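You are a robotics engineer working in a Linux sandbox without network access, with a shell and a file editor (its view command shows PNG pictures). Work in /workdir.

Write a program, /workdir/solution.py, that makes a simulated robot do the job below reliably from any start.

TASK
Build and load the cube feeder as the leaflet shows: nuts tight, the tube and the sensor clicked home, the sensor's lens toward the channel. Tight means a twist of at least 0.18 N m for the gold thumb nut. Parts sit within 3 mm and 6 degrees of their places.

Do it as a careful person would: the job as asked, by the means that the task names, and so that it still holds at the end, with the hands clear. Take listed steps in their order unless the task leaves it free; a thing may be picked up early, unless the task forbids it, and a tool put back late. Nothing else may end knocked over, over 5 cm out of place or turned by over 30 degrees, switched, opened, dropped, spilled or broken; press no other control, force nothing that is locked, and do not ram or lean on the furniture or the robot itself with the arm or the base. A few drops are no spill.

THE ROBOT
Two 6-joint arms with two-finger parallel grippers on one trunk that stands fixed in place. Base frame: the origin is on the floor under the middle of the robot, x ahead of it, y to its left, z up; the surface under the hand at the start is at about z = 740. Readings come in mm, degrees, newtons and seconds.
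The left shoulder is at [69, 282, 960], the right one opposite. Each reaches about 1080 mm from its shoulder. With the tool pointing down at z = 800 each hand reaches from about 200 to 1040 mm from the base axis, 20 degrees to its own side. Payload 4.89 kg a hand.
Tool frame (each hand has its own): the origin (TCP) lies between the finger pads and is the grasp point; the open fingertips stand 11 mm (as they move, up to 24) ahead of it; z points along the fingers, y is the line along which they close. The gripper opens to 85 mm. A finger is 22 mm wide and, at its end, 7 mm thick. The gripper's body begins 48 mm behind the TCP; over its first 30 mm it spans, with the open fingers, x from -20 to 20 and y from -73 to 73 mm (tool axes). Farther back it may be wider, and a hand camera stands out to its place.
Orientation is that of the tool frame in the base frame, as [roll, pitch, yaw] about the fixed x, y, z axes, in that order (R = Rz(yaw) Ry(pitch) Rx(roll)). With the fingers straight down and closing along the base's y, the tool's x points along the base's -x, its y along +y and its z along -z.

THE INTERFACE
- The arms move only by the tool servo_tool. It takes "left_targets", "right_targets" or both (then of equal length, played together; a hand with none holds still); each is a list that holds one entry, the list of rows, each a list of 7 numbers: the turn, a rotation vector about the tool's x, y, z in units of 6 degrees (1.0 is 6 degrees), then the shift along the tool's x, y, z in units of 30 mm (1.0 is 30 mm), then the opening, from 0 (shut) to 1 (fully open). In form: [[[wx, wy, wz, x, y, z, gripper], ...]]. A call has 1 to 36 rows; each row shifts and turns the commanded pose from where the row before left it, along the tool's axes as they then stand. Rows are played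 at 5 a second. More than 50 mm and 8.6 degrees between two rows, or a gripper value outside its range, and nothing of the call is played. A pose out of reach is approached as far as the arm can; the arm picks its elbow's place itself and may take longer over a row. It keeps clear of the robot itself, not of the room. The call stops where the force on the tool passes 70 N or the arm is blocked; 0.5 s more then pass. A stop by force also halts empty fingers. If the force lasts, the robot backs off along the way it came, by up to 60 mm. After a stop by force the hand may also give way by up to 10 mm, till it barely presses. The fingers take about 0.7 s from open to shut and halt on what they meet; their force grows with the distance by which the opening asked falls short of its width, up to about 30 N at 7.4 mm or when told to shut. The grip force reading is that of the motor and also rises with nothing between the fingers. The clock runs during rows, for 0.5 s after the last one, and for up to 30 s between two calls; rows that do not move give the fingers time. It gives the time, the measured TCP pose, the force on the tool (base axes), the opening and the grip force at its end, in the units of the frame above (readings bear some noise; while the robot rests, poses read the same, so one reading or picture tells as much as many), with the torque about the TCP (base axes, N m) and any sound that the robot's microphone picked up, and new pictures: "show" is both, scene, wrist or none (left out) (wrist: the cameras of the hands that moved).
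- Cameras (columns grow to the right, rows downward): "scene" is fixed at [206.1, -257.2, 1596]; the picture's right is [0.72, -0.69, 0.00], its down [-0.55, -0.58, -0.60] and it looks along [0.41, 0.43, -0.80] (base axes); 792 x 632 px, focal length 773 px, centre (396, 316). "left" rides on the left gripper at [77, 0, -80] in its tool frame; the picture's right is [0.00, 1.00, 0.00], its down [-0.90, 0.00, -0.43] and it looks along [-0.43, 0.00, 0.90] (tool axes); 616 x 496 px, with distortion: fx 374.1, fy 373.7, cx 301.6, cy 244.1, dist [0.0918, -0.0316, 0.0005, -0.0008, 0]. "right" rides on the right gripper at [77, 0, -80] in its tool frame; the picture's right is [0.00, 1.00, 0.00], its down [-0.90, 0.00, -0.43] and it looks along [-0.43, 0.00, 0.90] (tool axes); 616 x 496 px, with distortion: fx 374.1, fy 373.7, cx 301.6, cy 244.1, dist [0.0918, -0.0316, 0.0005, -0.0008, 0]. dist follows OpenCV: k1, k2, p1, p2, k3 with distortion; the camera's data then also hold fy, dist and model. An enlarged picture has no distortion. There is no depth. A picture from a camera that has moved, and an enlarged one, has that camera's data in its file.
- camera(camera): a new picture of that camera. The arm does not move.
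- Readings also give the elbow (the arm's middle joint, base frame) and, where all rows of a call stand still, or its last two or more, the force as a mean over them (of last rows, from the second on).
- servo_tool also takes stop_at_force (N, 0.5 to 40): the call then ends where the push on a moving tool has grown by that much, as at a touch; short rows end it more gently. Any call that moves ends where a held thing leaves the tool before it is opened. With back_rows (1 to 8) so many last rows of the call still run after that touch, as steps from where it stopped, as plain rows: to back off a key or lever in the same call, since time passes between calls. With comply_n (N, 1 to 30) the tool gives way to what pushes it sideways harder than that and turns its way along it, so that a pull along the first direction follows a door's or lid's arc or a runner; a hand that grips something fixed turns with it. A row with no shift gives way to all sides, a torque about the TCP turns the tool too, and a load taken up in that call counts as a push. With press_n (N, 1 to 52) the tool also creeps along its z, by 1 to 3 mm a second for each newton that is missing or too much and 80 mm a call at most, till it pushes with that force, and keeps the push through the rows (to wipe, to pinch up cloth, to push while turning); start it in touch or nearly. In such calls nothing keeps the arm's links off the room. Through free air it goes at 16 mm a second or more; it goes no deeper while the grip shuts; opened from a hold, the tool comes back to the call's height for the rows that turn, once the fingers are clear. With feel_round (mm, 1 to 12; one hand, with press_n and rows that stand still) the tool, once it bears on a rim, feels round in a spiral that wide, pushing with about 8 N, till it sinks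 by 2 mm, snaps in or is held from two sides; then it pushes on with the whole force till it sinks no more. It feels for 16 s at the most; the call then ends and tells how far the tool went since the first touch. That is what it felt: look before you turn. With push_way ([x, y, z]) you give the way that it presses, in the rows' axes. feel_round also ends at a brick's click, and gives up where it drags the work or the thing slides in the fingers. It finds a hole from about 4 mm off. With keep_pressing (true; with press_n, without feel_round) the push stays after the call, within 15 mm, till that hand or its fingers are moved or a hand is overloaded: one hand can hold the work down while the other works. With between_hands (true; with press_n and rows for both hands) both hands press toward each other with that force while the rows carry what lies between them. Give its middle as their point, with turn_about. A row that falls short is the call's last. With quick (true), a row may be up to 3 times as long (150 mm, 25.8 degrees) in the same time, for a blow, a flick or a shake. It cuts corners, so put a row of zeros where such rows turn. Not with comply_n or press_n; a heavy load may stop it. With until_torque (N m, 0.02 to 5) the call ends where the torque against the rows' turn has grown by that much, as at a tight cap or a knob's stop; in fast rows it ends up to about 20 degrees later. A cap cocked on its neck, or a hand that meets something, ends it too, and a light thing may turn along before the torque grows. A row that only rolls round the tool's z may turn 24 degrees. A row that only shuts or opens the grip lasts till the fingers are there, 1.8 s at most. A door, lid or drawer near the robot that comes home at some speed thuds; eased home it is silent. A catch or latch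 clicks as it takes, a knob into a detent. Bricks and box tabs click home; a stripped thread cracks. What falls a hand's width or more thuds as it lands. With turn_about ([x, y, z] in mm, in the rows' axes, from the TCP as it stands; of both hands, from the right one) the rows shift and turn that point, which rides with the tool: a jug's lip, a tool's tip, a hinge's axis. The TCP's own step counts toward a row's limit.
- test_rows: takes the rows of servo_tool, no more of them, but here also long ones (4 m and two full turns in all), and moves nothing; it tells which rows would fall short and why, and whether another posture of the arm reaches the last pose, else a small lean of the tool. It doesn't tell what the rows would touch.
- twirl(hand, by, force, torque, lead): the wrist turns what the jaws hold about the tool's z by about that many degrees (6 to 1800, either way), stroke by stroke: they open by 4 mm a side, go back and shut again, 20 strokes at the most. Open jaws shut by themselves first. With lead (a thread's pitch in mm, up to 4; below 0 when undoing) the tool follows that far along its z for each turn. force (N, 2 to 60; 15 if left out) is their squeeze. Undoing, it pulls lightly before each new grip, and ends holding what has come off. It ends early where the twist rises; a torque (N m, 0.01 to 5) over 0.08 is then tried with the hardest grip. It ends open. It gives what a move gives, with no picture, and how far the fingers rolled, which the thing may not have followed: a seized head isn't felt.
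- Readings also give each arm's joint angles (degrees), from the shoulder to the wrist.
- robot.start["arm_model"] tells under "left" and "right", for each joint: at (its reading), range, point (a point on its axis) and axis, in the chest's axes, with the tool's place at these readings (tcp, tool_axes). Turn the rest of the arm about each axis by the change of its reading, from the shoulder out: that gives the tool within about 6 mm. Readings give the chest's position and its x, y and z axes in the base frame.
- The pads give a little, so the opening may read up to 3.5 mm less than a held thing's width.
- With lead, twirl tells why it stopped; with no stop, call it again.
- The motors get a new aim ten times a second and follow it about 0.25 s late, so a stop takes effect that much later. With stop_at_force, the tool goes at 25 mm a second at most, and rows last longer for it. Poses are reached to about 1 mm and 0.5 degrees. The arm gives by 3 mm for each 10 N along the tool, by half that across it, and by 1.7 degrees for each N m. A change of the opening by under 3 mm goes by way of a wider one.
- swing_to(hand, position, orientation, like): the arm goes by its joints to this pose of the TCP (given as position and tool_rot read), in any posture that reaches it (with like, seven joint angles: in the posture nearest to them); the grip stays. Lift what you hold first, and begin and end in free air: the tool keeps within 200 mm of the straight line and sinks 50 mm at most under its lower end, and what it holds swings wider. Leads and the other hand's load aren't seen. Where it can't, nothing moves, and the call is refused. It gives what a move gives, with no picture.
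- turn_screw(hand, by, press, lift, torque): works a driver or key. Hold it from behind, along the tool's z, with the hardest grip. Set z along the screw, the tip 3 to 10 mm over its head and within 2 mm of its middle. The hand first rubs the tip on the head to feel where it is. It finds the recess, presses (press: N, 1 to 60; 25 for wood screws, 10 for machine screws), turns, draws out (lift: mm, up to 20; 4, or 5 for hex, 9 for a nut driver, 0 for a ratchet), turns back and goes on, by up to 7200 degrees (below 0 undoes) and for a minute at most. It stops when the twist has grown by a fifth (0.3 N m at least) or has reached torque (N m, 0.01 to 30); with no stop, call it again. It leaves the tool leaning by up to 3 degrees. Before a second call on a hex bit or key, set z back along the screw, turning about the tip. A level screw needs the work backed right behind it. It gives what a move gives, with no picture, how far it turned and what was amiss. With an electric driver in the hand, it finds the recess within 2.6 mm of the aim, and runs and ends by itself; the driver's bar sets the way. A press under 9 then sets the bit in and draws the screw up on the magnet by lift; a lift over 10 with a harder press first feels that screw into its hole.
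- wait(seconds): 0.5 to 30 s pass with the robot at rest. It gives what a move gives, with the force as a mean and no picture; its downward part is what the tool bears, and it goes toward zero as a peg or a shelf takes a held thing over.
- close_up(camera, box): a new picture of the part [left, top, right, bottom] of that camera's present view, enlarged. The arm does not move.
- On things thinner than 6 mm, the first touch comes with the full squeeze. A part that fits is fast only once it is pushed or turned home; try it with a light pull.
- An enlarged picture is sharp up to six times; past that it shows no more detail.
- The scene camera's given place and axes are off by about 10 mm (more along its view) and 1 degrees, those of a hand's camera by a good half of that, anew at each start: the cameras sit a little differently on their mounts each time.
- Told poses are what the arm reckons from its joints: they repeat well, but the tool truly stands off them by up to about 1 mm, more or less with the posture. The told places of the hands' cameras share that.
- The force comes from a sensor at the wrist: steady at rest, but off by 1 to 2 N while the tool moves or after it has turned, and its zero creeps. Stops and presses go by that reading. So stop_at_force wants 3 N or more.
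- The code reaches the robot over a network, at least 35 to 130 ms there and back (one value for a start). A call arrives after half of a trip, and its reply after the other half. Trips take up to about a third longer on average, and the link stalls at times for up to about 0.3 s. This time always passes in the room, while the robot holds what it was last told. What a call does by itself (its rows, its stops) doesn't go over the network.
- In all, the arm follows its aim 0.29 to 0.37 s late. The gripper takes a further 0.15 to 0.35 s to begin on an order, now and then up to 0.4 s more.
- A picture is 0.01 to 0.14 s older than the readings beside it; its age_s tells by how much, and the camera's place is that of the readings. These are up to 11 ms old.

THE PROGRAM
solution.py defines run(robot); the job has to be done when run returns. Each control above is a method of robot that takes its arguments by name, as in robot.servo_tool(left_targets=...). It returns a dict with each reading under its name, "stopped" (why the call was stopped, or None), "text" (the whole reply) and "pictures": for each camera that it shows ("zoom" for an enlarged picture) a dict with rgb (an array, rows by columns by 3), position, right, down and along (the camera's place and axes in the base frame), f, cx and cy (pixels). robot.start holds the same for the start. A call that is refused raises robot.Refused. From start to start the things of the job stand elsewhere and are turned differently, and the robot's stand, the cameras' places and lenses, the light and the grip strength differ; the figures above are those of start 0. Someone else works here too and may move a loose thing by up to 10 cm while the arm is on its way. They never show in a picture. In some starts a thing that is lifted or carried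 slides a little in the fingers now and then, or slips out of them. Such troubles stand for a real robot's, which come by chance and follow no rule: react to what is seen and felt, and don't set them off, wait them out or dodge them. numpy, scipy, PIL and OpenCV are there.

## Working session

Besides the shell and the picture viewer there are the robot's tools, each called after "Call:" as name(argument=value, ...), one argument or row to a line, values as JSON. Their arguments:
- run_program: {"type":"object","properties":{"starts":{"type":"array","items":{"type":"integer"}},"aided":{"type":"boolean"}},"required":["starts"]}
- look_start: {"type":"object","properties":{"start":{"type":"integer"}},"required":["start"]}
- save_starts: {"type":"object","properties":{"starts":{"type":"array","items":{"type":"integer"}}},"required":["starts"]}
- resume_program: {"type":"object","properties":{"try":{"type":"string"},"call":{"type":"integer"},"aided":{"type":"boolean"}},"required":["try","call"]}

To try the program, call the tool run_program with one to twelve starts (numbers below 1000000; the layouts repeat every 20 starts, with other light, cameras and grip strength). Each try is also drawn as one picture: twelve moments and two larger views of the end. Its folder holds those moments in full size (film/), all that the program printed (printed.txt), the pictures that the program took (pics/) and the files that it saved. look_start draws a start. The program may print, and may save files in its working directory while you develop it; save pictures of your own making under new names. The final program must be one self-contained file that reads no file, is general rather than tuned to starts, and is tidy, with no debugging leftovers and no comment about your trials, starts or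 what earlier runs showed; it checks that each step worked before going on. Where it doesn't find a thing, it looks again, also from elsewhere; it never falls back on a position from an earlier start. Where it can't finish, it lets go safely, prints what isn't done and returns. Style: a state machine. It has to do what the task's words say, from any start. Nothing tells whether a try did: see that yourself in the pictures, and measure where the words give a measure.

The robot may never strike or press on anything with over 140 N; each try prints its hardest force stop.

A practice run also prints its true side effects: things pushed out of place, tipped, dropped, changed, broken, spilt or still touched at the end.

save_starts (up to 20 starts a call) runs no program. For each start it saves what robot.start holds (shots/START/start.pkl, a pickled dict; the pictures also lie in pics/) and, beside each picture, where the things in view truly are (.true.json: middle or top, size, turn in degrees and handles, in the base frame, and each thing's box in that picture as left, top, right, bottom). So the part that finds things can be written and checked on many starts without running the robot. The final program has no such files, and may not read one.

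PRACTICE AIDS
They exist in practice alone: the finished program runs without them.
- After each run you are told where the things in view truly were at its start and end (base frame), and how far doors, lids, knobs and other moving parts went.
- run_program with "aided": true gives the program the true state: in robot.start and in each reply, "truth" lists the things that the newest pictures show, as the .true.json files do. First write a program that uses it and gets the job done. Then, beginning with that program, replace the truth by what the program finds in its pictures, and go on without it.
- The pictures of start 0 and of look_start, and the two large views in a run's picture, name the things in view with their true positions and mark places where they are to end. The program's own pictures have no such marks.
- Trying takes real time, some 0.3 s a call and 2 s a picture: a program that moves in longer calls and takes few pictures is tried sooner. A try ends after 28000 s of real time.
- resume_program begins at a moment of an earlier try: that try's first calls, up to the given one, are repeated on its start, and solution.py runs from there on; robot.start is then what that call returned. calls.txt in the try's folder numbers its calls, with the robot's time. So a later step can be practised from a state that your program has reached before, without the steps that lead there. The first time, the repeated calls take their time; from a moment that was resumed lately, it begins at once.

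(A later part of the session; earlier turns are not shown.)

```bash
cd /workdir && cat src/d_view.py src/e_find.py src/f_hand.py
```

```text
# ---------------------------------------------------------------- pictures

CONTRAST = np.array([[1 / 3, 1.0, 0.5], [1 / 3, 0.0, -1.0], [1 / 3, -1.0, 0.5]], np.float32)
EDGE_CONTRAST = 3.0
COLOURS = {     # hue and its tolerance, saturation range, brightness range; the table is a grey of 1
    "red": (3, 8, 0.45, 1, 0.3, 9),
    "orange": (20, 9, 0.55, 1, 0.2, 9),
    "tan": (31, 7, 0.25, 0.55, 0.3, 9),
    "gold": (43, 10, 0.5, 1, 0.2, 9),
    "cream": (50, 25, 0.04, 0.25, 0.45, 9),
    "green": (128, 22, 0.25, 1, 0.2, 9),
    "glass": (205, 22, 0.05, 0.38, 0.45, 9),
    "blue": (215, 12, 0.4, 1, 0.2, 9),
    "purple": (270, 18, 0.25, 1, 0.2, 9),
    "pink": (338, 13, 0.22, 0.7, 0.3, 9),
    "black": (0, 180, 0, 0.4, 0, 0.5),
    "vivid": (0, 180, 0.45, 1, 0.3, 9),
}


class View:
    """One picture and the pose of its camera. tint is the table's colour in that camera."""

    def __init__(self, rgb, focal, centre, lens, pose, tint):
        self.rgb, self.focal, self.centre, self.lens, self.pose, self.tint = rgb, focal, centre, lens, pose, tint
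        self.size = np.array(rgb.shape[1::-1])
        self.screens = []       # (shape, pose in the camera's frame) of what may hide things

    def cropped(self, middle, half, scale):
        """The square about a pixel, resized."""
        low = np.clip(np.rint(middle - half), 0, self.size - 8).astype(int)
        high = np.clip(np.rint(middle + half), low + 8, self.size).astype(int)
        rgb = cv2.resize(self.rgb[low[1]:high[1], low[0]:high[0]], None, fx=scale, fy=scale,
                         interpolation=cv2.INTER_AREA if scale < 1 else cv2.INTER_CUBIC)
        view = View(rgb, self.focal * scale, (self.centre - low + 0.5) * scale - 0.5, self.lens, self.pose, self.tint)
        view.screens = self.screens
        return view

    def pixels(self, points):
        """Where points in the camera's frame show."""
        flat = points[..., :2] / np.maximum(points[..., 2:], 1.0)
        if self.lens is not None:
            k1, k2, p1, p2, k3 = self.lens
            x, y = flat[..., 0], flat[..., 1]
            r2 = np.minimum(x * x + y * y, 1.5)
            gain = 1 + r2 * (k1 + r2 * (k2 + r2 * k3))
            flat = np.stack([x * gain + 2 * p1 * x * y + p2 * (r2 + 2 * x * x),
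                             y * gain + 2 * p2 * x * y + p1 * (r2 + 2 * y * y)], axis=-1)
        return flat * self.focal + self.centre

    def project(self, points):
        return self.pixels(apply(inverse(self.pose), points))

    def rays(self, pixels):
        """Directions of sight in the base frame."""
        flat = (np.asarray(pixels, float).reshape(-1, 2) - self.centre) / self.focal
        if self.lens is not None:
            flat = cv2.undistortPoints(flat[:, None], np.eye(3), self.lens)[:, 0]
        return unit(np.column_stack([flat, np.ones(len(flat))])) @ self.pose[:3, :3].T

    def on_level(self, pixels, z):
        """The points at height z that show at these pixels."""
        rays = self.rays(pixels)
        return self.pose[:3, 3] + rays * ((z - self.pose[2, 3]) / np.minimum(rays[:, 2:], -1e-3))

    def inside(self, pixels, border=0):
        return np.all((pixels >= border) & (pixels <= self.size - 1 - border), axis=-1)

    def scale_at(self, point):
        """Pixels per mm at a point."""
        return self.focal[0] / max(apply(inverse(self.pose), point)[2], 1.0)

    def behind(self, solids):
        """The same view, aware that these (shape, pose) may hide things."""
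        view = copy.copy(self)
        view.screens = self.screens + [(shape, inverse(self.pose) @ pose) for shape, pose in solids]
        return view

    def screened(self, points):
        """Which points (in the camera's frame) lie behind a screen."""
        hidden = np.zeros(len(points), bool)
        for shape, pose in self.screens:
            back = inverse(pose)
            hidden |= shape.hides(apply(back, points), back[:3, 3], grown=0.8)
        return hidden

    def shows(self, points):
        """Which points (in the base frame) are in plain view."""
        return self.inside(self.project(points)) & ~self.screened(apply(inverse(self.pose), points))

    def edge_points(self, shape, relative):
        """The edge points that show of a shape at a camera-frame pose, their pixels and their normals."""
        eye = inverse(relative)[:3, 3]
        rows = shape.seen_from(eye)
        own = shape.rounded(rows, eye)
        points = apply(relative, own)
        pixels = self.pixels(points)
        along = self.pixels(points + 0.1 * shape.table[rows, 3:6] @ relative[:3, :3].T) - pixels
        end_on = np.linalg.norm(along, axis=1) < 0.02 * self.focal[0] / np.maximum(points[:, 2], 1.0)
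        keep = self.inside(pixels, 3) & ~end_on & (points[:, 2] > 10) & ~self.screened(points)
        self.rows = rows[keep]  #DEV
        return own[keep], pixels[keep], unit(along[keep, ::-1] * (1, -1))

    def sample(self, image, pixels):
        flat = pixels.reshape(len(pixels), -1, 2).astype(np.float32)
        values = cv2.remap(image, flat[..., 0], flat[..., 1], cv2.INTER_LINEAR, borderMode=cv2.BORDER_REPLICATE)
        return values.reshape(pixels.shape[:-1] + image.shape[2:])

    @cached_property
    def smooth(self):
        return cv2.GaussianBlur(self.rgb, (0, 0), 0.9)

    @cached_property
    def tones(self):
        tones = cv2.cvtColor(np.maximum(cv2.GaussianBlur(self.rgb, (0, 0), 1.2), 1) / self.tint, cv2.COLOR_RGB2HSV)
        return cv2.split(tones)

    def coloured(self, colour):
        """Which pixels bear a colour."""
        hue, saturation, brightness = self.tones
        middle, tolerance, palest, deepest, darkest, lightest = COLOURS[colour]
        found = ((np.abs(wrapped(hue - middle)) <= tolerance) & (saturation >= palest) & (saturation <= deepest)
                 & (brightness >= darkest) & (brightness <= lightest))
        if colour == "cream":
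            found |= (self.smooth.max(axis=2) > 240) & (saturation <= deepest)
        return found

    @cached_property
    def edge_maps(self):
        """For eight directions of the normal, how clearly an edge runs near each pixel (0 to 1)."""
        soft = cv2.transform(cv2.GaussianBlur(self.rgb, (0, 0), 1.3), CONTRAST.T)
        dx, dy = cv2.Sobel(soft, -1, 1, 0, scale=0.25), cv2.Sobel(soft, -1, 0, 1, scale=0.25)
        xx, xy, yy = (cv2.transform(product, np.ones((1, 3))) for product in (dx * dx, dx * dy, dy * dy))
        across = [np.sqrt(np.abs(float(np.cos(a) ** 2) * xx + float(np.sin(2 * a)) * xy + float(np.sin(a) ** 2) * yy))
                  for a in np.arange(8) * np.pi / 8]
        maps = []
        for index, slope in enumerate(across):
            crest = cv2.dilate(slope, np.ones((7, 7), np.uint8))
            maps.append(np.maximum(slope - 1.5 * across[index - 4], 0) / (crest + EDGE_CONTRAST))
        return np.array(maps)

    def best_slide(self, shape, relative, span):
        """The shift in the picture, up to span pixels, that best lays a shape on edges, and its merit."""
        _, pixels, normals = self.edge_points(shape, relative)
        if len(pixels) < 8:
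            return np.zeros(2), 0.0
        every = len(pixels) // 200 + 1
        pixels, normals = np.rint(pixels[::every]).astype(int), normals[::every]
        directions = np.rint(np.arctan2(normals[:, 1], normals[:, 0]) * 8 / np.pi).astype(int) % 8
        steps = 2 * np.arange(-int(span / 2), int(span / 2) + 1)
        columns = np.clip(pixels[:, :1] + steps, 0, self.size[0] - 1)
        rows = np.clip(pixels[:, 1:] + steps, 0, self.size[1] - 1)
        merits = self.edge_maps[directions[:, None, None], rows[:, :, None], columns[:, None]].mean(axis=0)
        row, column = np.unravel_index(merits.argmax(), merits.shape)
        return np.array([steps[column], steps[row]], float), float(merits[row, column])

    def find_edges(self, pixels, normals, reach):
        """For each point the offset along its normal to the likeliest edge, and that edge's contrast."""
        steps = np.arange(-int(reach) - 3, int(reach) + 4)
        tangents = normals[:, ::-1] * (1, -1)
        grid = (pixels[:, None, None] + steps[:, None, None] * normals[:, None, None]
                + np.arange(-3, 3.1, 1.5)[:, None] * tangents[:, None, None])
        profile = self.sample(self.smooth, grid).mean(axis=2)
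        slope = np.linalg.norm((profile[:, 2:] - profile[:, :-2]) @ CONTRAST, axis=2)
        before, here, after = slope[:, :-2], slope[:, 1:-1], slope[:, 2:]
        peaks = (here >= before) & (here > after)
        merit = peaks * np.sqrt(here) * np.exp(-0.5 * (steps[2:-2] / (0.8 * reach)) ** 2)
        pick = np.arange(len(pixels)), merit.argmax(axis=1)
        bend = np.minimum(before[pick] - 2 * here[pick] + after[pick], -1e-6)
        offsets = steps[2:-2][pick[1]] + np.clip(0.5 * (before[pick] - after[pick]) / bend, -0.5, 0.5)
        return offsets, here[pick] * peaks[pick]


def fit_edges(sights, spread, reaches=(8, 5, 3, 2)):
    """Finds the numbers that lay shapes' edges on those in pictures.

    Each sight is (view, shape, placing), where placing(numbers) is the shape's pose in the camera's
    frame. The numbers start at zero and are expected within about spread of it (zero holds one fixed).
    Returns the numbers and, for each sight, the share of its edge points that met an edge.
    """
    spread = np.asarray(spread, float)
    free = np.flatnonzero(spread)
    numbers = np.zeros(len(spread))
    for reach in reaches:
        slopes, offsets, contrasts = [], [], []
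        for view, shape, placing in sights:
            points, pixels, normals = view.edge_points(shape, placing(numbers))
            offset, contrast = view.find_edges(pixels, normals, reach) if len(points) else (np.zeros(0),) * 2
            tried = [view.pixels(apply(placing(numbers + 0.01 * step), points)) for step in np.eye(len(spread))[free]]
            slopes.append(np.sum((np.array(tried) - pixels) * normals, axis=2).T / 0.01)
            offsets.append(offset)
            contrasts.append(contrast)
        slope, offset, contrast = np.vstack(slopes), np.concatenate(offsets), np.concatenate(contrasts)
        trust = np.clip((contrast - 0.6 * EDGE_CONTRAST) / (2 * EDGE_CONTRAST), 0, 1)
        prior = 4 / spread[free] ** 2
        change = np.zeros(len(free))
        for scale in np.geomspace(reach, max(0.5, reach / 5), 6):
            weight = trust / (1 + ((offset - slope @ change) / scale) ** 2) ** 2 / max(1.0, scale) ** 2
            change = np.linalg.solve(slope.T * weight @ slope + np.diag(prior),
                                     slope.T @ (weight * offset) - prior * numbers[free])
        numbers[free] += change
    shares = [float(np.mean((np.abs(offset - slope @ change) < 1.5) & (contrast > EDGE_CONTRAST)))
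              if len(offset) > 8 else 0.0 for slope, offset, contrast in zip(slopes, offsets, contrasts)]
    return numbers, shares


# ---------------------------------------------------------------- finding things

TABLE_HEIGHT = 740.0            # as told; the feeder's foot gives it exactly
LYING = (8, 8, 0, 0, 0, 8)      # how far a fit may shift and turn a thing that lies flat
ASKEW = (8, 8, 12, 1, 1, 3)     # the same, as seen by a camera that is not yet calibrated


@dataclass(eq=False)
class Thing:
    kind: Kind
    pose: np.ndarray
    edges: float = 1.0          # the share of its edges that a picture bore out
    colour: float = 1.0         # how well its colour filled its outline there

    @property
    def solid(self):
        return self.kind.shape, self.pose

    @property
    def middle(self):
        return apply(self.pose, self.kind.shape.middle)

    @property
    def corners(self):
        return apply(self.pose, self.kind.shape.corners)

    @property
    def merit(self):
        return self.edges + 0.5 * self.colour

    @property
    def sure(self):
        return self.edges > 0.5 and self.colour > 0.3 and self.merit > 0.9


def colour_overlap(view, kind, pose):
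    """Overlap (0 to 1) between where a thing at this pose would show its colour and where that shows."""
    outline = view.project(apply(pose, np.vstack([block.corners for block in kind.shape.blocks if block.painted])))
    low, high = outline.min(axis=0), outline.max(axis=0)
    pixels = low + (high - low) * np.array(list(itertools.product(np.linspace(-0.15, 1.15, 36), repeat=2)))
    pixels = np.rint(pixels[view.inside(pixels)]).astype(int)
    if len(pixels) < 20:
        return 0.0
    rays, eye = view.rays(pixels), position(view.pose)
    entries = kind.shape.entries(apply(inverse(pose), eye), rays @ pose[:3, :3])
    hit = np.isfinite(entries.min(axis=0))
    expected = hit & np.array([block.painted for block in kind.shape.blocks])[entries.argmin(axis=0)]
    reach = np.where(hit, entries.min(axis=0), 3000)
    plain = ~view.screened(rays @ view.pose[:3, :3] * reach[:, None])
    shown = view.coloured(kind.colour)[pixels[:, 1], pixels[:, 0]]
    vivid = hit & view.coloured("vivid")[pixels[:, 1], pixels[:, 0]]
    return np.sum(expected & shown & plain) / max(np.sum((expected | shown | vivid) & plain), 20)


def refit(view, kind, pose, spread=LYING, reach=2.5):
    """The thing as it shows near a pose; its edges are looked for within reach (mm) of where they are due."""
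    pivot, back = kind.shape.middle, inverse(view.pose)
    widest = np.clip(reach * view.scale_at(apply(pose, pivot)), 3, 30)
    numbers, (edges,) = fit_edges([(view, kind.shape, lambda change: back @ nudged(pose, change, pivot))],
                                  spread, np.geomspace(widest, 2, 5))
    pose = nudged(pose, numbers, pivot)
    return Thing(kind, pose, edges, colour_overlap(view, kind, pose))


def slid(view, kind, pose, span):
    """The pose shifted levelly, by up to span (mm), onto the edges that suit it best, and its merit."""
    middle = apply(pose, kind.shape.middle)
    slide, merit = view.best_slide(kind.shape, inverse(view.pose) @ pose, span * view.scale_at(middle))
    return merit, shift(*(view.on_level(view.project(middle) + slide, middle[2])[0] - middle)) @ pose


def best_match(view, kind, guesses, span, spread=LYING, kept=3):
    """The best fit of a kind, from rough guesses at its pose."""
    middle = np.mean([apply(pose, kind.shape.middle) for pose in guesses], axis=0)
    scale = view.scale_at(middle)
    wanted = max(50 / kind.shape.radius, 1.0)
    small = view.cropped(view.project(middle), (2 * kind.shape.radius + span) * scale, wanted / scale)
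    ranked = sorted((slid(small, kind, pose, span) for pose in guesses), key=lambda entry: -entry[0])
    rough = [refit(small, kind, pose, spread) for _, pose in ranked[:kept]]
    return max((refit(view, kind, thing.pose, spread, reach=1) for thing in rough), key=lambda thing: thing.merit)


def held_match(view, kind, tool, held):
    """The best fit of a part between the fingers, where it may have slid or swung since it lay at held."""
    relative, pivot = inverse(view.pose) @ tool, kind.handle.point
    scale = view.scale_at(apply(tool @ held, pivot))

    def fitted(start, reach):
        numbers, (edges,) = fit_edges([(view, kind.shape, lambda change: relative @ nudged(start, change, pivot))],
                                      (4, 1, 4, 0.5, 8, 4), np.geomspace(reach * scale, 2, 6))
        pose = tool @ nudged(start, numbers, pivot)
        return Thing(kind, pose, edges, colour_overlap(view, kind, pose))

    return max((fitted(held, reach) for reach in (1.2, 4)), key=lambda thing: thing.edges)


def paint_of(kind):
    """The middle of a kind's painted blocks, and about how large an area they show."""
    corners = np.vstack([block.corners for block in kind.shape.blocks if block.painted])
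    sides = np.sort(np.ptp(corners, axis=0))
    return (corners.min(axis=0) + corners.max(axis=0)) / 2, sides[1] * sides[2]


def patches(view, kind, level):
    """Points where a patch of a kind's colour and size shows against a free level, likeliest first."""
    middle, area = paint_of(kind)
    mask = view.coloured(kind.colour).astype(np.uint8)
    for way in (cv2.MORPH_CLOSE, cv2.MORPH_OPEN):
        mask = cv2.morphologyEx(mask, way, np.ones((3, 3), np.uint8))
    _, _, stats, centres = cv2.connectedComponentsWithStats(mask)
    found = []
    for pixel, pixel_area in zip(centres[1:], stats[1:, cv2.CC_STAT_AREA]):
        point = view.on_level(pixel, level + middle[2])[0]
        size = pixel_area / view.scale_at(point) ** 2 / area
        whole = view.inside(pixel, kind.shape.radius * view.scale_at(point))
        if 0.12 < size < 3.5 and whole and view.shows(view.on_level(pixel, level + 2))[0]:
            found.append((abs(np.log(size)), point))
    return [point for _, point in sorted(found, key=lambda entry: entry[0])]


def resting(kind, rest):
    """The pose of a thing that lies in one of its ways on the level z = 0."""
    return shift(z=-apply(rest, kind.shape.corners)[:, 2].min()) @ rest


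def identify(view, kind, point, level):
    """The best account of a patch as a thing of this kind that rests on a level."""
    pixel, paint = view.project(point), paint_of(kind)[0]
    matches = []
    for rest in kind.rests:
        rest = shift(z=level) @ resting(kind, rest)
        place = view.on_level(pixel, apply(rest, paint)[2])[0]
        turns = np.arange(0, kind.symmetry if abs(rest[2, 2]) > 0.5 else 360, 5 if kind.shape.radius > 60 else 10)
        guesses = [moved_to(turn(z=angle) @ rest, place) @ shift(*-paint) for angle in turns]
        matches.append(best_match(view, kind, guesses, span=8))
    return max(matches, key=lambda thing: thing.merit)


def find_leaflet(views, feeder):
    """The leaflet, which stands beyond the feeder and faces the robot; None if it doesn't show."""
    rim = [((x, 0, 0), (0, 10, 0)) for x in range(-200, 201, 20)]
    rim += [((210 * side, y, 0), (-10 * side, 0, 0)) for side in (-1, 1) for y in range(10, 200, 20)]
    places, inward = np.array(rim, float).transpose(1, 0, 2)
    feet = position(feeder) + list(itertools.product(range(90, 400, 10), range(-300, 301, 12), [0]))
    papers = [cv2.GaussianBlur(view.coloured(LEAFLET.colour).astype(np.float32), (0, 0), 3) for view in views]
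    trials = []
    for angle in range(-120, -59, 4):
        merits = np.zeros(len(feet))
        for view, paper in zip(views, papers):
            within, without = (view.project(feet[:, None] + apply(turn(z=angle) @ SHEET, places + way * inward))
                               for way in (1, -1))
            merits += np.sum((view.sample(paper, within) - view.sample(paper, without)) * view.inside(without), axis=1)
        trials.append((merits.max(), shift(*feet[merits.argmax()]) @ turn(z=angle)))
    merit, pose = max(trials, key=lambda trial: trial[0])
    sights = [(view, LEAFLET.shape, lambda change, view=view: inverse(view.pose) @ nudged(pose, change))
              for view in views]
    print("leaflet merit", merit)  #DEV
    return Thing(LEAFLET, nudged(pose, fit_edges(sights, LYING)[0])) if merit > 12 else None


# ---------------------------------------------------------------- the gripper

FULL_OPENING = 85.0


def fingertip(opening):
    """How far ahead of the TCP the fingertips stand; they swing on links."""
    return np.sqrt(57.15 ** 2 - (opening / 2 - 5.6) ** 2) - 32.55


def finger_boxes(opening):
    """The fingers as boxes (x0, x1, y0, y1, z0, z1) in the tool's frame."""
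    tip, half = fingertip(opening), opening / 2
    boxes = []
    for side in (-1, 1):
        for width, inner, outer, back, front in ((11, 0, 6.6, 6.5, 0), (11, 0, 13.5, 43, 6.5), (18, 3, 31, 72, 43)):
            boxes.append((-width, width, *sorted((side * (half + inner), side * (half + outer))), tip - back, tip - front))
    return boxes


BODY_BOXES = [(-20, 20, -73, 73, -80, -48), (-56, 40, -40, 40, -125, -80), (40, 100, -15, 15, -120, -78),
              (-40, 40, -40, 40, -205, -125), (-55, 55, -55, 55, -300, -205)]


@lru_cache(maxsize=None)
def finger_shape(opening):
    shape = Shape(1)
    for *outline, z0, z1 in finger_boxes(opening):
        shape.block(rectangle(*outline), z0, z1)
    return shape


def box_points(box, spacing):
    """Points on a box's faces."""
    axes = [np.linspace(low, high, int(np.ceil((high - low) / spacing)) + 1) for low, high in zip(box[::2], box[1::2])]
    points = np.array(list(itertools.product(*axes)))
    return points[np.any((points == box[::2]) | (points == box[1::2]), axis=1)]


@lru_cache(maxsize=None)
def gripper_points(*openings):
    """Points all over the gripper, with its fingers at each of these openings."""
    fingers = [box_points(box, 8) for opening in openings for box in finger_boxes(opening)]
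    return np.vstack(fingers + [box_points(box, 22) for box in BODY_BOXES])


def grip_pose(handle, twist, pitch):
    """The tool in a part's frame. A slanting grip is shallower, to keep the pads' corners clear."""
    depth = 9 - 6 * abs(np.sin(np.radians(2 * pitch)))
    return (shift(*handle.point) @ turn(z=twist) @ POINTING_DOWN @ turn(y=pitch)
            @ shift(z=depth - fingertip(handle.width)))
```

```bash
cd /workdir && cat src/g_arm.py src/h_bench.py
```

```text
# ---------------------------------------------------------------- one arm

class Setback(Exception):
    """Something went otherwise than planned."""


class Arm:
    def __init__(self, robot, name):
        self.robot, self.name, self.reply = robot, name, robot.start
        self.side = 1 if name == "left" else -1
        self.home = shift(480, 480 * self.side, 1060) @ POINTING_DOWN
        self.opening = FULL_OPENING     # as last asked for
        self.heard_click = False

        model = robot.start["arm_model"][name]
        joints, across, along = np.array(model["point"]), model["axis"][1], model["axis"][6]
        wrist = model["tcp"] - joints[5]
        self.shoulder = joints[0] + robot.start["chest position"]
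        self.offset = (joints[5] - joints[0]) @ across
        self.length = np.linalg.norm(np.cross(np.diff(joints[2:5], axis=0), across), axis=1).sum()
        self.wrist_link, self.tool_length = np.linalg.norm(np.cross(wrist, along)), abs(wrist @ along)

        self.tint = np.full(3, 128, np.float32)
        self.correction = np.eye(4)     # the camera's true pose in the frame of its told pose
        self.first_picture = robot.start["pictures"][name]
        self.mount = inverse(self.pose) @ told_pose(self.first_picture)

    # readings

    def reading(self, name):
        return np.array(self.reply[f"{self.name}_{name}"], float)

    @property
    def pose(self):
        roll, pitch, yaw = self.reading("tool_rot")
        return shift(*self.reading("position")) @ turn(z=yaw) @ turn(y=pitch) @ turn(x=roll)

    @property
    def width(self):
        return float(self.reading("width"))

    @property
    def holds(self):
        return self.opening == 0 and self.width > 4

    # reach

    def posture(self, pose):
        """The heading of the arm's plane, and the point where the forearm ends."""
        wrist = apply(pose, (0, 0, -self.tool_length)) - self.shoulder
        angle = np.arctan2(wrist[1], wrist[0]) - np.arcsin(np.clip(self.offset / np.hypot(*wrist[:2]), -1, 1))
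        forward = unit(np.cross(pose[:3, 2], (-np.sin(angle), np.cos(angle), 0)))
        return np.degrees(angle), self.shoulder + wrist - self.wrist_link * forward

    def stretch(self, pose):
        """The share of its length to which the arm is stretched."""
        span = np.sum((self.posture(pose)[1] - self.shoulder) ** 2) - self.offset ** 2
        return np.sqrt(max(span, 0)) / self.length

    def coordinates(self, pose):
        """Position, slant about x and y, and yaw; a straight line in these never winds the wrist up."""
        axis = np.cross((0, 0, -1), pose[:3, 2])
        slant = unit(axis) * (180 - lean(pose))
        bearing = self.posture(pose)[0]
        yaw = bearing + wrapped(heading(turn(*-slant) @ pose @ POINTING_DOWN) - bearing)
        return np.array([*position(pose), *slant[:2], yaw])

    def winding(self, pose):
        """About how far the last joint is from its middle."""
        return self.coordinates(pose)[5] - self.posture(pose)[0]

    def reaches(self, pose, slack=0.0):
        return (lean(pose) > 123 - 4 * slack and 0.3 < self.stretch(pose) < 0.975 + 0.012 * slack
                and abs(self.winding(pose)) < 160 + 8 * slack)

    def path(self, waypoints, stride=45.0, swing=8.0):
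        """Poses a row apart, from where the tool is through the waypoints."""
        poses = [self.pose]
        for waypoint in waypoints:
            start, end = self.coordinates(poses[-1]), self.coordinates(waypoint)
            count = max(np.linalg.norm((end - start)[:3]) / stride, np.linalg.norm((end - start)[3:]) / swing * 1.2)
            for x, y, z, slant_x, slant_y, yaw in np.linspace(start, end, int(np.ceil(count)) + 1)[1:]:
                poses.append(shift(x, y, z) @ turn(slant_x, slant_y) @ turn(z=yaw) @ POINTING_DOWN)
        return poses

    # moves

    def call(self, control, **arguments):
        """Calls one of the robot's controls; returns why it stopped early, or None."""
        self.reply = getattr(self.robot, control)(**arguments)
        sounds = " ".join(line for line in self.reply["text"].splitlines() if line.startswith("heard"))
        self.heard_click |= "snap" in sounds or "click" in sounds
        return self.reply["stopped"]

    def play(self, poses, rest=0, **options):
        """Moves through the poses and stands still for some rows; returns why it stopped early, or None."""
        steps = [inverse(before) @ after for before, after in itertools.pairwise(poses)] + [np.eye(4)] * rest
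        rows = np.array([[*rotation_vector(step) / 6, *position(step) / 30, self.opening / FULL_OPENING]
                         for step in steps]).tolist()
        held, stopped = self.holds, None
        while rows and not stopped:
            stopped = self.call("servo_tool", **{f"{self.name}_targets": [rows[:36]]}, **options)
            rows = rows[36:]
        if held and not self.holds:
            raise Setback("the fingers are empty")
        return stopped

    def move(self, *waypoints, stride=45.0):
        """Moves through free air."""
        stopped = self.play(self.path(waypoints, stride), rest=2)
        if stopped:
            raise Setback(f"the move was stopped: {stopped}")
        if distance_between(self.pose, waypoints[-1]) > 10 or angle_between(self.pose, waypoints[-1]) > 5:
            raise Setback("the move fell short")

    def settle(self, pose):
        """Moves to a nearby pose as exactly as the arm can."""
        for _ in range(4):
            self.move(pose, stride=10)
            print("   settle", np.round(position(self.pose) - position(pose), 2), round(angle_between(self.pose, pose), 2))  #DEV
            if np.linalg.norm((self.pose - pose)[:2, 3]) < 0.3 and angle_between(self.pose, pose) < 0.5:
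                break

    def feel_to(self, pose, force=5.0, stride=2.0):
        """Moves slowly toward a pose; tells whether it met something on the way."""
        return bool(self.play(self.path([pose], stride, swing=2), rest=1, stop_at_force=force))

    def press(self, force, rows=6, **options):
        """Presses straight down."""
        self.play([], rest=rows, press_n=force, push_way=(-self.pose[2, :3]).tolist(), **options)

    def set_jaws(self, opening):
        self.opening = float(min(opening, FULL_OPENING))
        self.play([], rest=1)

    # the hand's camera

    def view_of(self, picture, told):
        lens = picture.get("dist")
        view = View(np.asarray(picture["rgb"], np.float32), np.array([picture["f"], picture.get("fy") or picture["f"]]),
                    np.array([picture["cx"], picture["cy"]]) - 0.5, None if lens is None else np.array(lens, float),
                    moved_to(told, position(self.pose @ self.mount)) @ self.correction, self.tint)
        return view.behind([(finger_shape(round(self.width)), self.pose)])

    def look(self):
        picture = self.robot.camera(camera=self.name)["pictures"][self.name]
        return self.view_of(picture, told_pose(picture))

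    def look_closely(self, point, half):
        """An enlarged picture of what lies within half (mm) of a point."""
        wide = self.view_of(self.first_picture, self.pose @ self.mount)
        reach = wide.size * np.clip(half * wide.scale_at(point) / wide.size[1], 0.09, 0.5)
        middle = np.clip(wide.project(point), reach, wide.size - reach)
        box = [round(value) for value in (*(middle - reach), *(middle + reach))]
        picture = self.robot.close_up(camera=self.name, box=box)["pictures"]["zoom"]
        return self.view_of(picture, told_pose(picture))

    def viewpoint(self, point, distance, yaw=0.0, pitch=0.0):
        """The tool's pose from which the camera sees a point well clear of the fingers."""
        sight = apply(self.mount @ self.correction @ turn(x=10), (0, 0, distance))
        return shift(*point) @ turn(z=yaw) @ POINTING_DOWN @ turn(y=pitch) @ shift(*-sight)


def told_pose(picture):
    pose = shift(*picture["position"])
    axes = np.column_stack([picture["right"], picture["down"], picture["along"]])
    pose[:3, :3] = Rotation.from_matrix(axes).as_matrix()
    return pose


def calibrated(sightings):
    """From (camera pose, feeder pose) pairs: the camera's correction, the feeder's pose and the misfit (mm)."""
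    marks = np.array(list(itertools.product((-80, 80), (-55, 55), (10, 45))), float)
    first = sightings[0][1]
    level = shift(*position(first)) @ turn(z=heading(first))

    def unpacked(numbers):
        return nudged(np.eye(4), numbers[:6]), shift(*numbers[6:9]) @ level @ turn(z=numbers[9])

    def misfits(numbers):
        correction, feeder = unpacked(numbers)
        return np.ravel([apply(camera @ correction @ inverse(camera) @ seen, marks) - apply(feeder, marks)
                         for camera, seen in sightings])

    result = least_squares(misfits, np.zeros(10), loss="soft_l1", f_scale=0.3)
    return *unpacked(result.x), float(np.sqrt(np.mean(result.fun ** 2)))


# ---------------------------------------------------------------- the bench and ways across it

PITCHES = (0, 15, -15, 30, -30, 40, -40, 50, -50, 90, -90, 130, -130, 140, -140, 180)
HOVER = 55.0            # the hand looks at a part from this far before its grip
WORK_RADIUS = 620.0     # parts are looked for within this distance of the feeder


@dataclass
class Plan:
    """How a part is to be taken, and where to."""
    arm: Arm
    grip: np.ndarray        # the tool in the part's frame
    opening: int
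    target: np.ndarray      # the part's pose at the end
    to_seat: bool           # else to a free spot, for a better grip


class Bench:
    """What is known to stand where."""

    def __init__(self, feeder, leaflet):
        self.feeder, self.leaflet = feeder, leaflet
        self.fitted = []
        self.loose = []

    @property
    def level(self):
        return self.feeder.pose[2, 3]

    def things(self, *but):
        return [thing for thing in (self.feeder, self.leaflet, *self.fitted, *self.loose) if thing not in but]

    def solids(self, *but):
        return [thing.solid for thing in self.things(*but)]

    def lacks(self, kind):
        return sum(thing.kind is kind for thing in self.things()) < kind.count

    def forget(self, thing):
        self.loose = [other for other in self.loose if other is not thing]

    def scan(self, arm):
        """Brings the list of loose things up to date with what one hand's camera sees."""
        view = arm.look()
        for thing in self.loose:
            clear = view.behind(self.solids(thing))
            if clear.shows(thing.corners).mean() > 0.8 and colour_overlap(clear, thing.kind, thing.pose) < 0.3:
                print("   forget", thing.kind.name, colour_overlap(clear, thing.kind, thing.pose))  #DEV
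                self.forget(thing)
        for kind in filter(self.lacks, LOOSE_KINDS):
            points = [point for point in patches(view.behind(self.solids()), kind, self.level)
                      if np.linalg.norm(point - position(self.feeder.pose)) < WORK_RADIUS]
            for point in points[:3]:
                if self.lacks(kind):
                    close = arm.look_closely(point, 1.4 * kind.shape.radius + 15).behind(self.solids())
                    thing = identify(close, kind, point, self.level)
                    print("   seen", show(thing), close.shows(thing.corners).mean())  #DEV
                    if thing.sure and close.shows(thing.corners).mean() > 0.6:
                        self.loose.append(thing)
        return view

    def room(self, points, *but):
        """The least gap between some points and the things on the bench, up to 40 mm."""
        least = 40.0
        for thing in self.things(*but):
            shape = thing.kind.shape
            own = apply(inverse(thing.pose), points)
            near = np.all(np.abs(own - shape.middle) < np.ptp(shape.corners, axis=0) / 2 + least, axis=1)
            least = shape.gaps(own[near]).min(initial=least)
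        return least

    def route(self, arm, goal, load=None):
        """Waypoints to a goal that keep the gripper, and the load's points in its frame, clear of everything."""
        points = gripper_points(round(arm.width), round(max(arm.opening, arm.width)))
        if load is not None:
            points = np.vstack([points, load])
        margin = min(15.0, *(self.room(apply(pose, points)) - 1 for pose in (arm.pose, goal)))
        height = max(arm.pose[2, 3], goal[2, 3], self.level + 80 + points[:, 2].max())
        for rise, pull in sorted(itertools.product((0, 25, 50, 90, 140, 220), (0, 60, 130, 220)), key=sum):
            waypoints = [shift(-pull, 0, height + rise - pose[2, 3]) @ pose for pose in (arm.pose, goal)] + [goal]
            if (all(arm.reaches(pose, slack=1) for pose in waypoints[1:]) and arm.stretch(waypoints[0]) < 0.99 and
                    all(self.room(apply(pose, points)) >= margin for pose in arm.path(waypoints, stride=15))):
                return waypoints
        raise Setback("there is no clear way")

    def grips(self, arms, kind, pose, pitches, *but):
        """The grips that suit a part at a pose, as {(arm, pitch, class of twist): (cost, twist, opening)}."""
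        found, closed = {}, round(kind.handle.width)
        for pitch, twist in itertools.product(pitches, kind.handle.turns):
            tool = pose @ grip_pose(kind.handle, twist, pitch)
            way = [tool, tool @ shift(z=-HOVER / 2), tool @ shift(z=-HOVER), shift(z=HOVER) @ tool]
            able = [arm for arm in arms if all(map(arm.reaches, way)) and arm.posture(tool)[1][2] > self.level + 85]
            if not able or apply(tool, gripper_points(closed))[:, 2].min() < self.level + 1:
                continue
            rooms = {closed + spare: min(self.room(apply(step, gripper_points(closed, closed + spare)), *but)
                                         for step in way) for spare in (24, 16, 9)}
            opening = max(rooms, key=lambda width: min(rooms[width], (width - closed) / 2))
            if rooms[opening] < 1.5:
                continue
            for arm in able:
                cost = ((arm.winding(tool) / 130) ** 2 + 10 * max(arm.stretch(tool) - 0.88, 0)
                        + max(10 - rooms[opening], 0) / 3 + (180 - lean(tool)) / 12)
                key = arm, pitch, twist % kind.symmetry
                found[key] = min(found.get(key, (np.inf,)), (cost, twist, opening))
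        return found

    def free_spot(self, *but):
        """A point on the table, in easy reach of both arms, with the most room about it."""
        def elbow_room(spot):
            return min(np.linalg.norm(apply(thing.pose, thing.kind.shape.table[:, :3]) - spot, axis=1).min()
                       for thing in self.things(*but))

        spots = np.array(list(itertools.product(range(460, 661, 25), range(-200, 201, 25), [self.level])))
        return max(spots, key=lambda spot: min(elbow_room(spot), 150) - 0.1 * abs(spot[1]))

    def plan(self, arms, part, seat, seat_pitches):
        """The first leg of the cheapest way to bring a part to its seat, set down between legs if need be."""
        kind = part.kind
        takes = self.grips(arms, kind, part.pose, PITCHES, part)
        ends = [(0.0, seat, self.grips(arms, kind, seat, seat_pitches, part))]

        def best_leg(starts):
            legs = [(starts[key][0] + grips[key][0] + further, key, pose, grips[key][1])
                    for further, pose, grips in ends for key in starts if key in grips]
            return min(legs, key=lambda leg: leg[0], default=None)

        if best_leg(takes) is None:
            spot = self.free_spot(part)
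            poses = [shift(*spot) @ turn(z=yaw) @ resting(kind, rest) for rest in kind.rests for yaw in range(0, 360, 45)]
            stops = [(pose, self.grips(arms, kind, pose, PITCHES, part)) for pose in poses]
            for _ in range(3):
                ends += [(leg[0] + 5, pose, grips) for pose, grips in stops if (leg := best_leg(grips))]
        if best_leg(takes) is None:
            raise Setback(f"no grip on the {kind.name} is free and in reach")
        _, key, target, end_twist = best_leg(takes)
        (arm, pitch, _), (_, twist, opening) = key, takes[key]
        print("   plan", arm.name, "pitch", pitch, "twist", twist, end_twist, "opening", opening, "cost", best_leg(takes)[0], target is seat)  #DEV
        return Plan(arm, grip_pose(kind.handle, twist, pitch), opening, target @ turn(z=end_twist - twist), target is seat)
```

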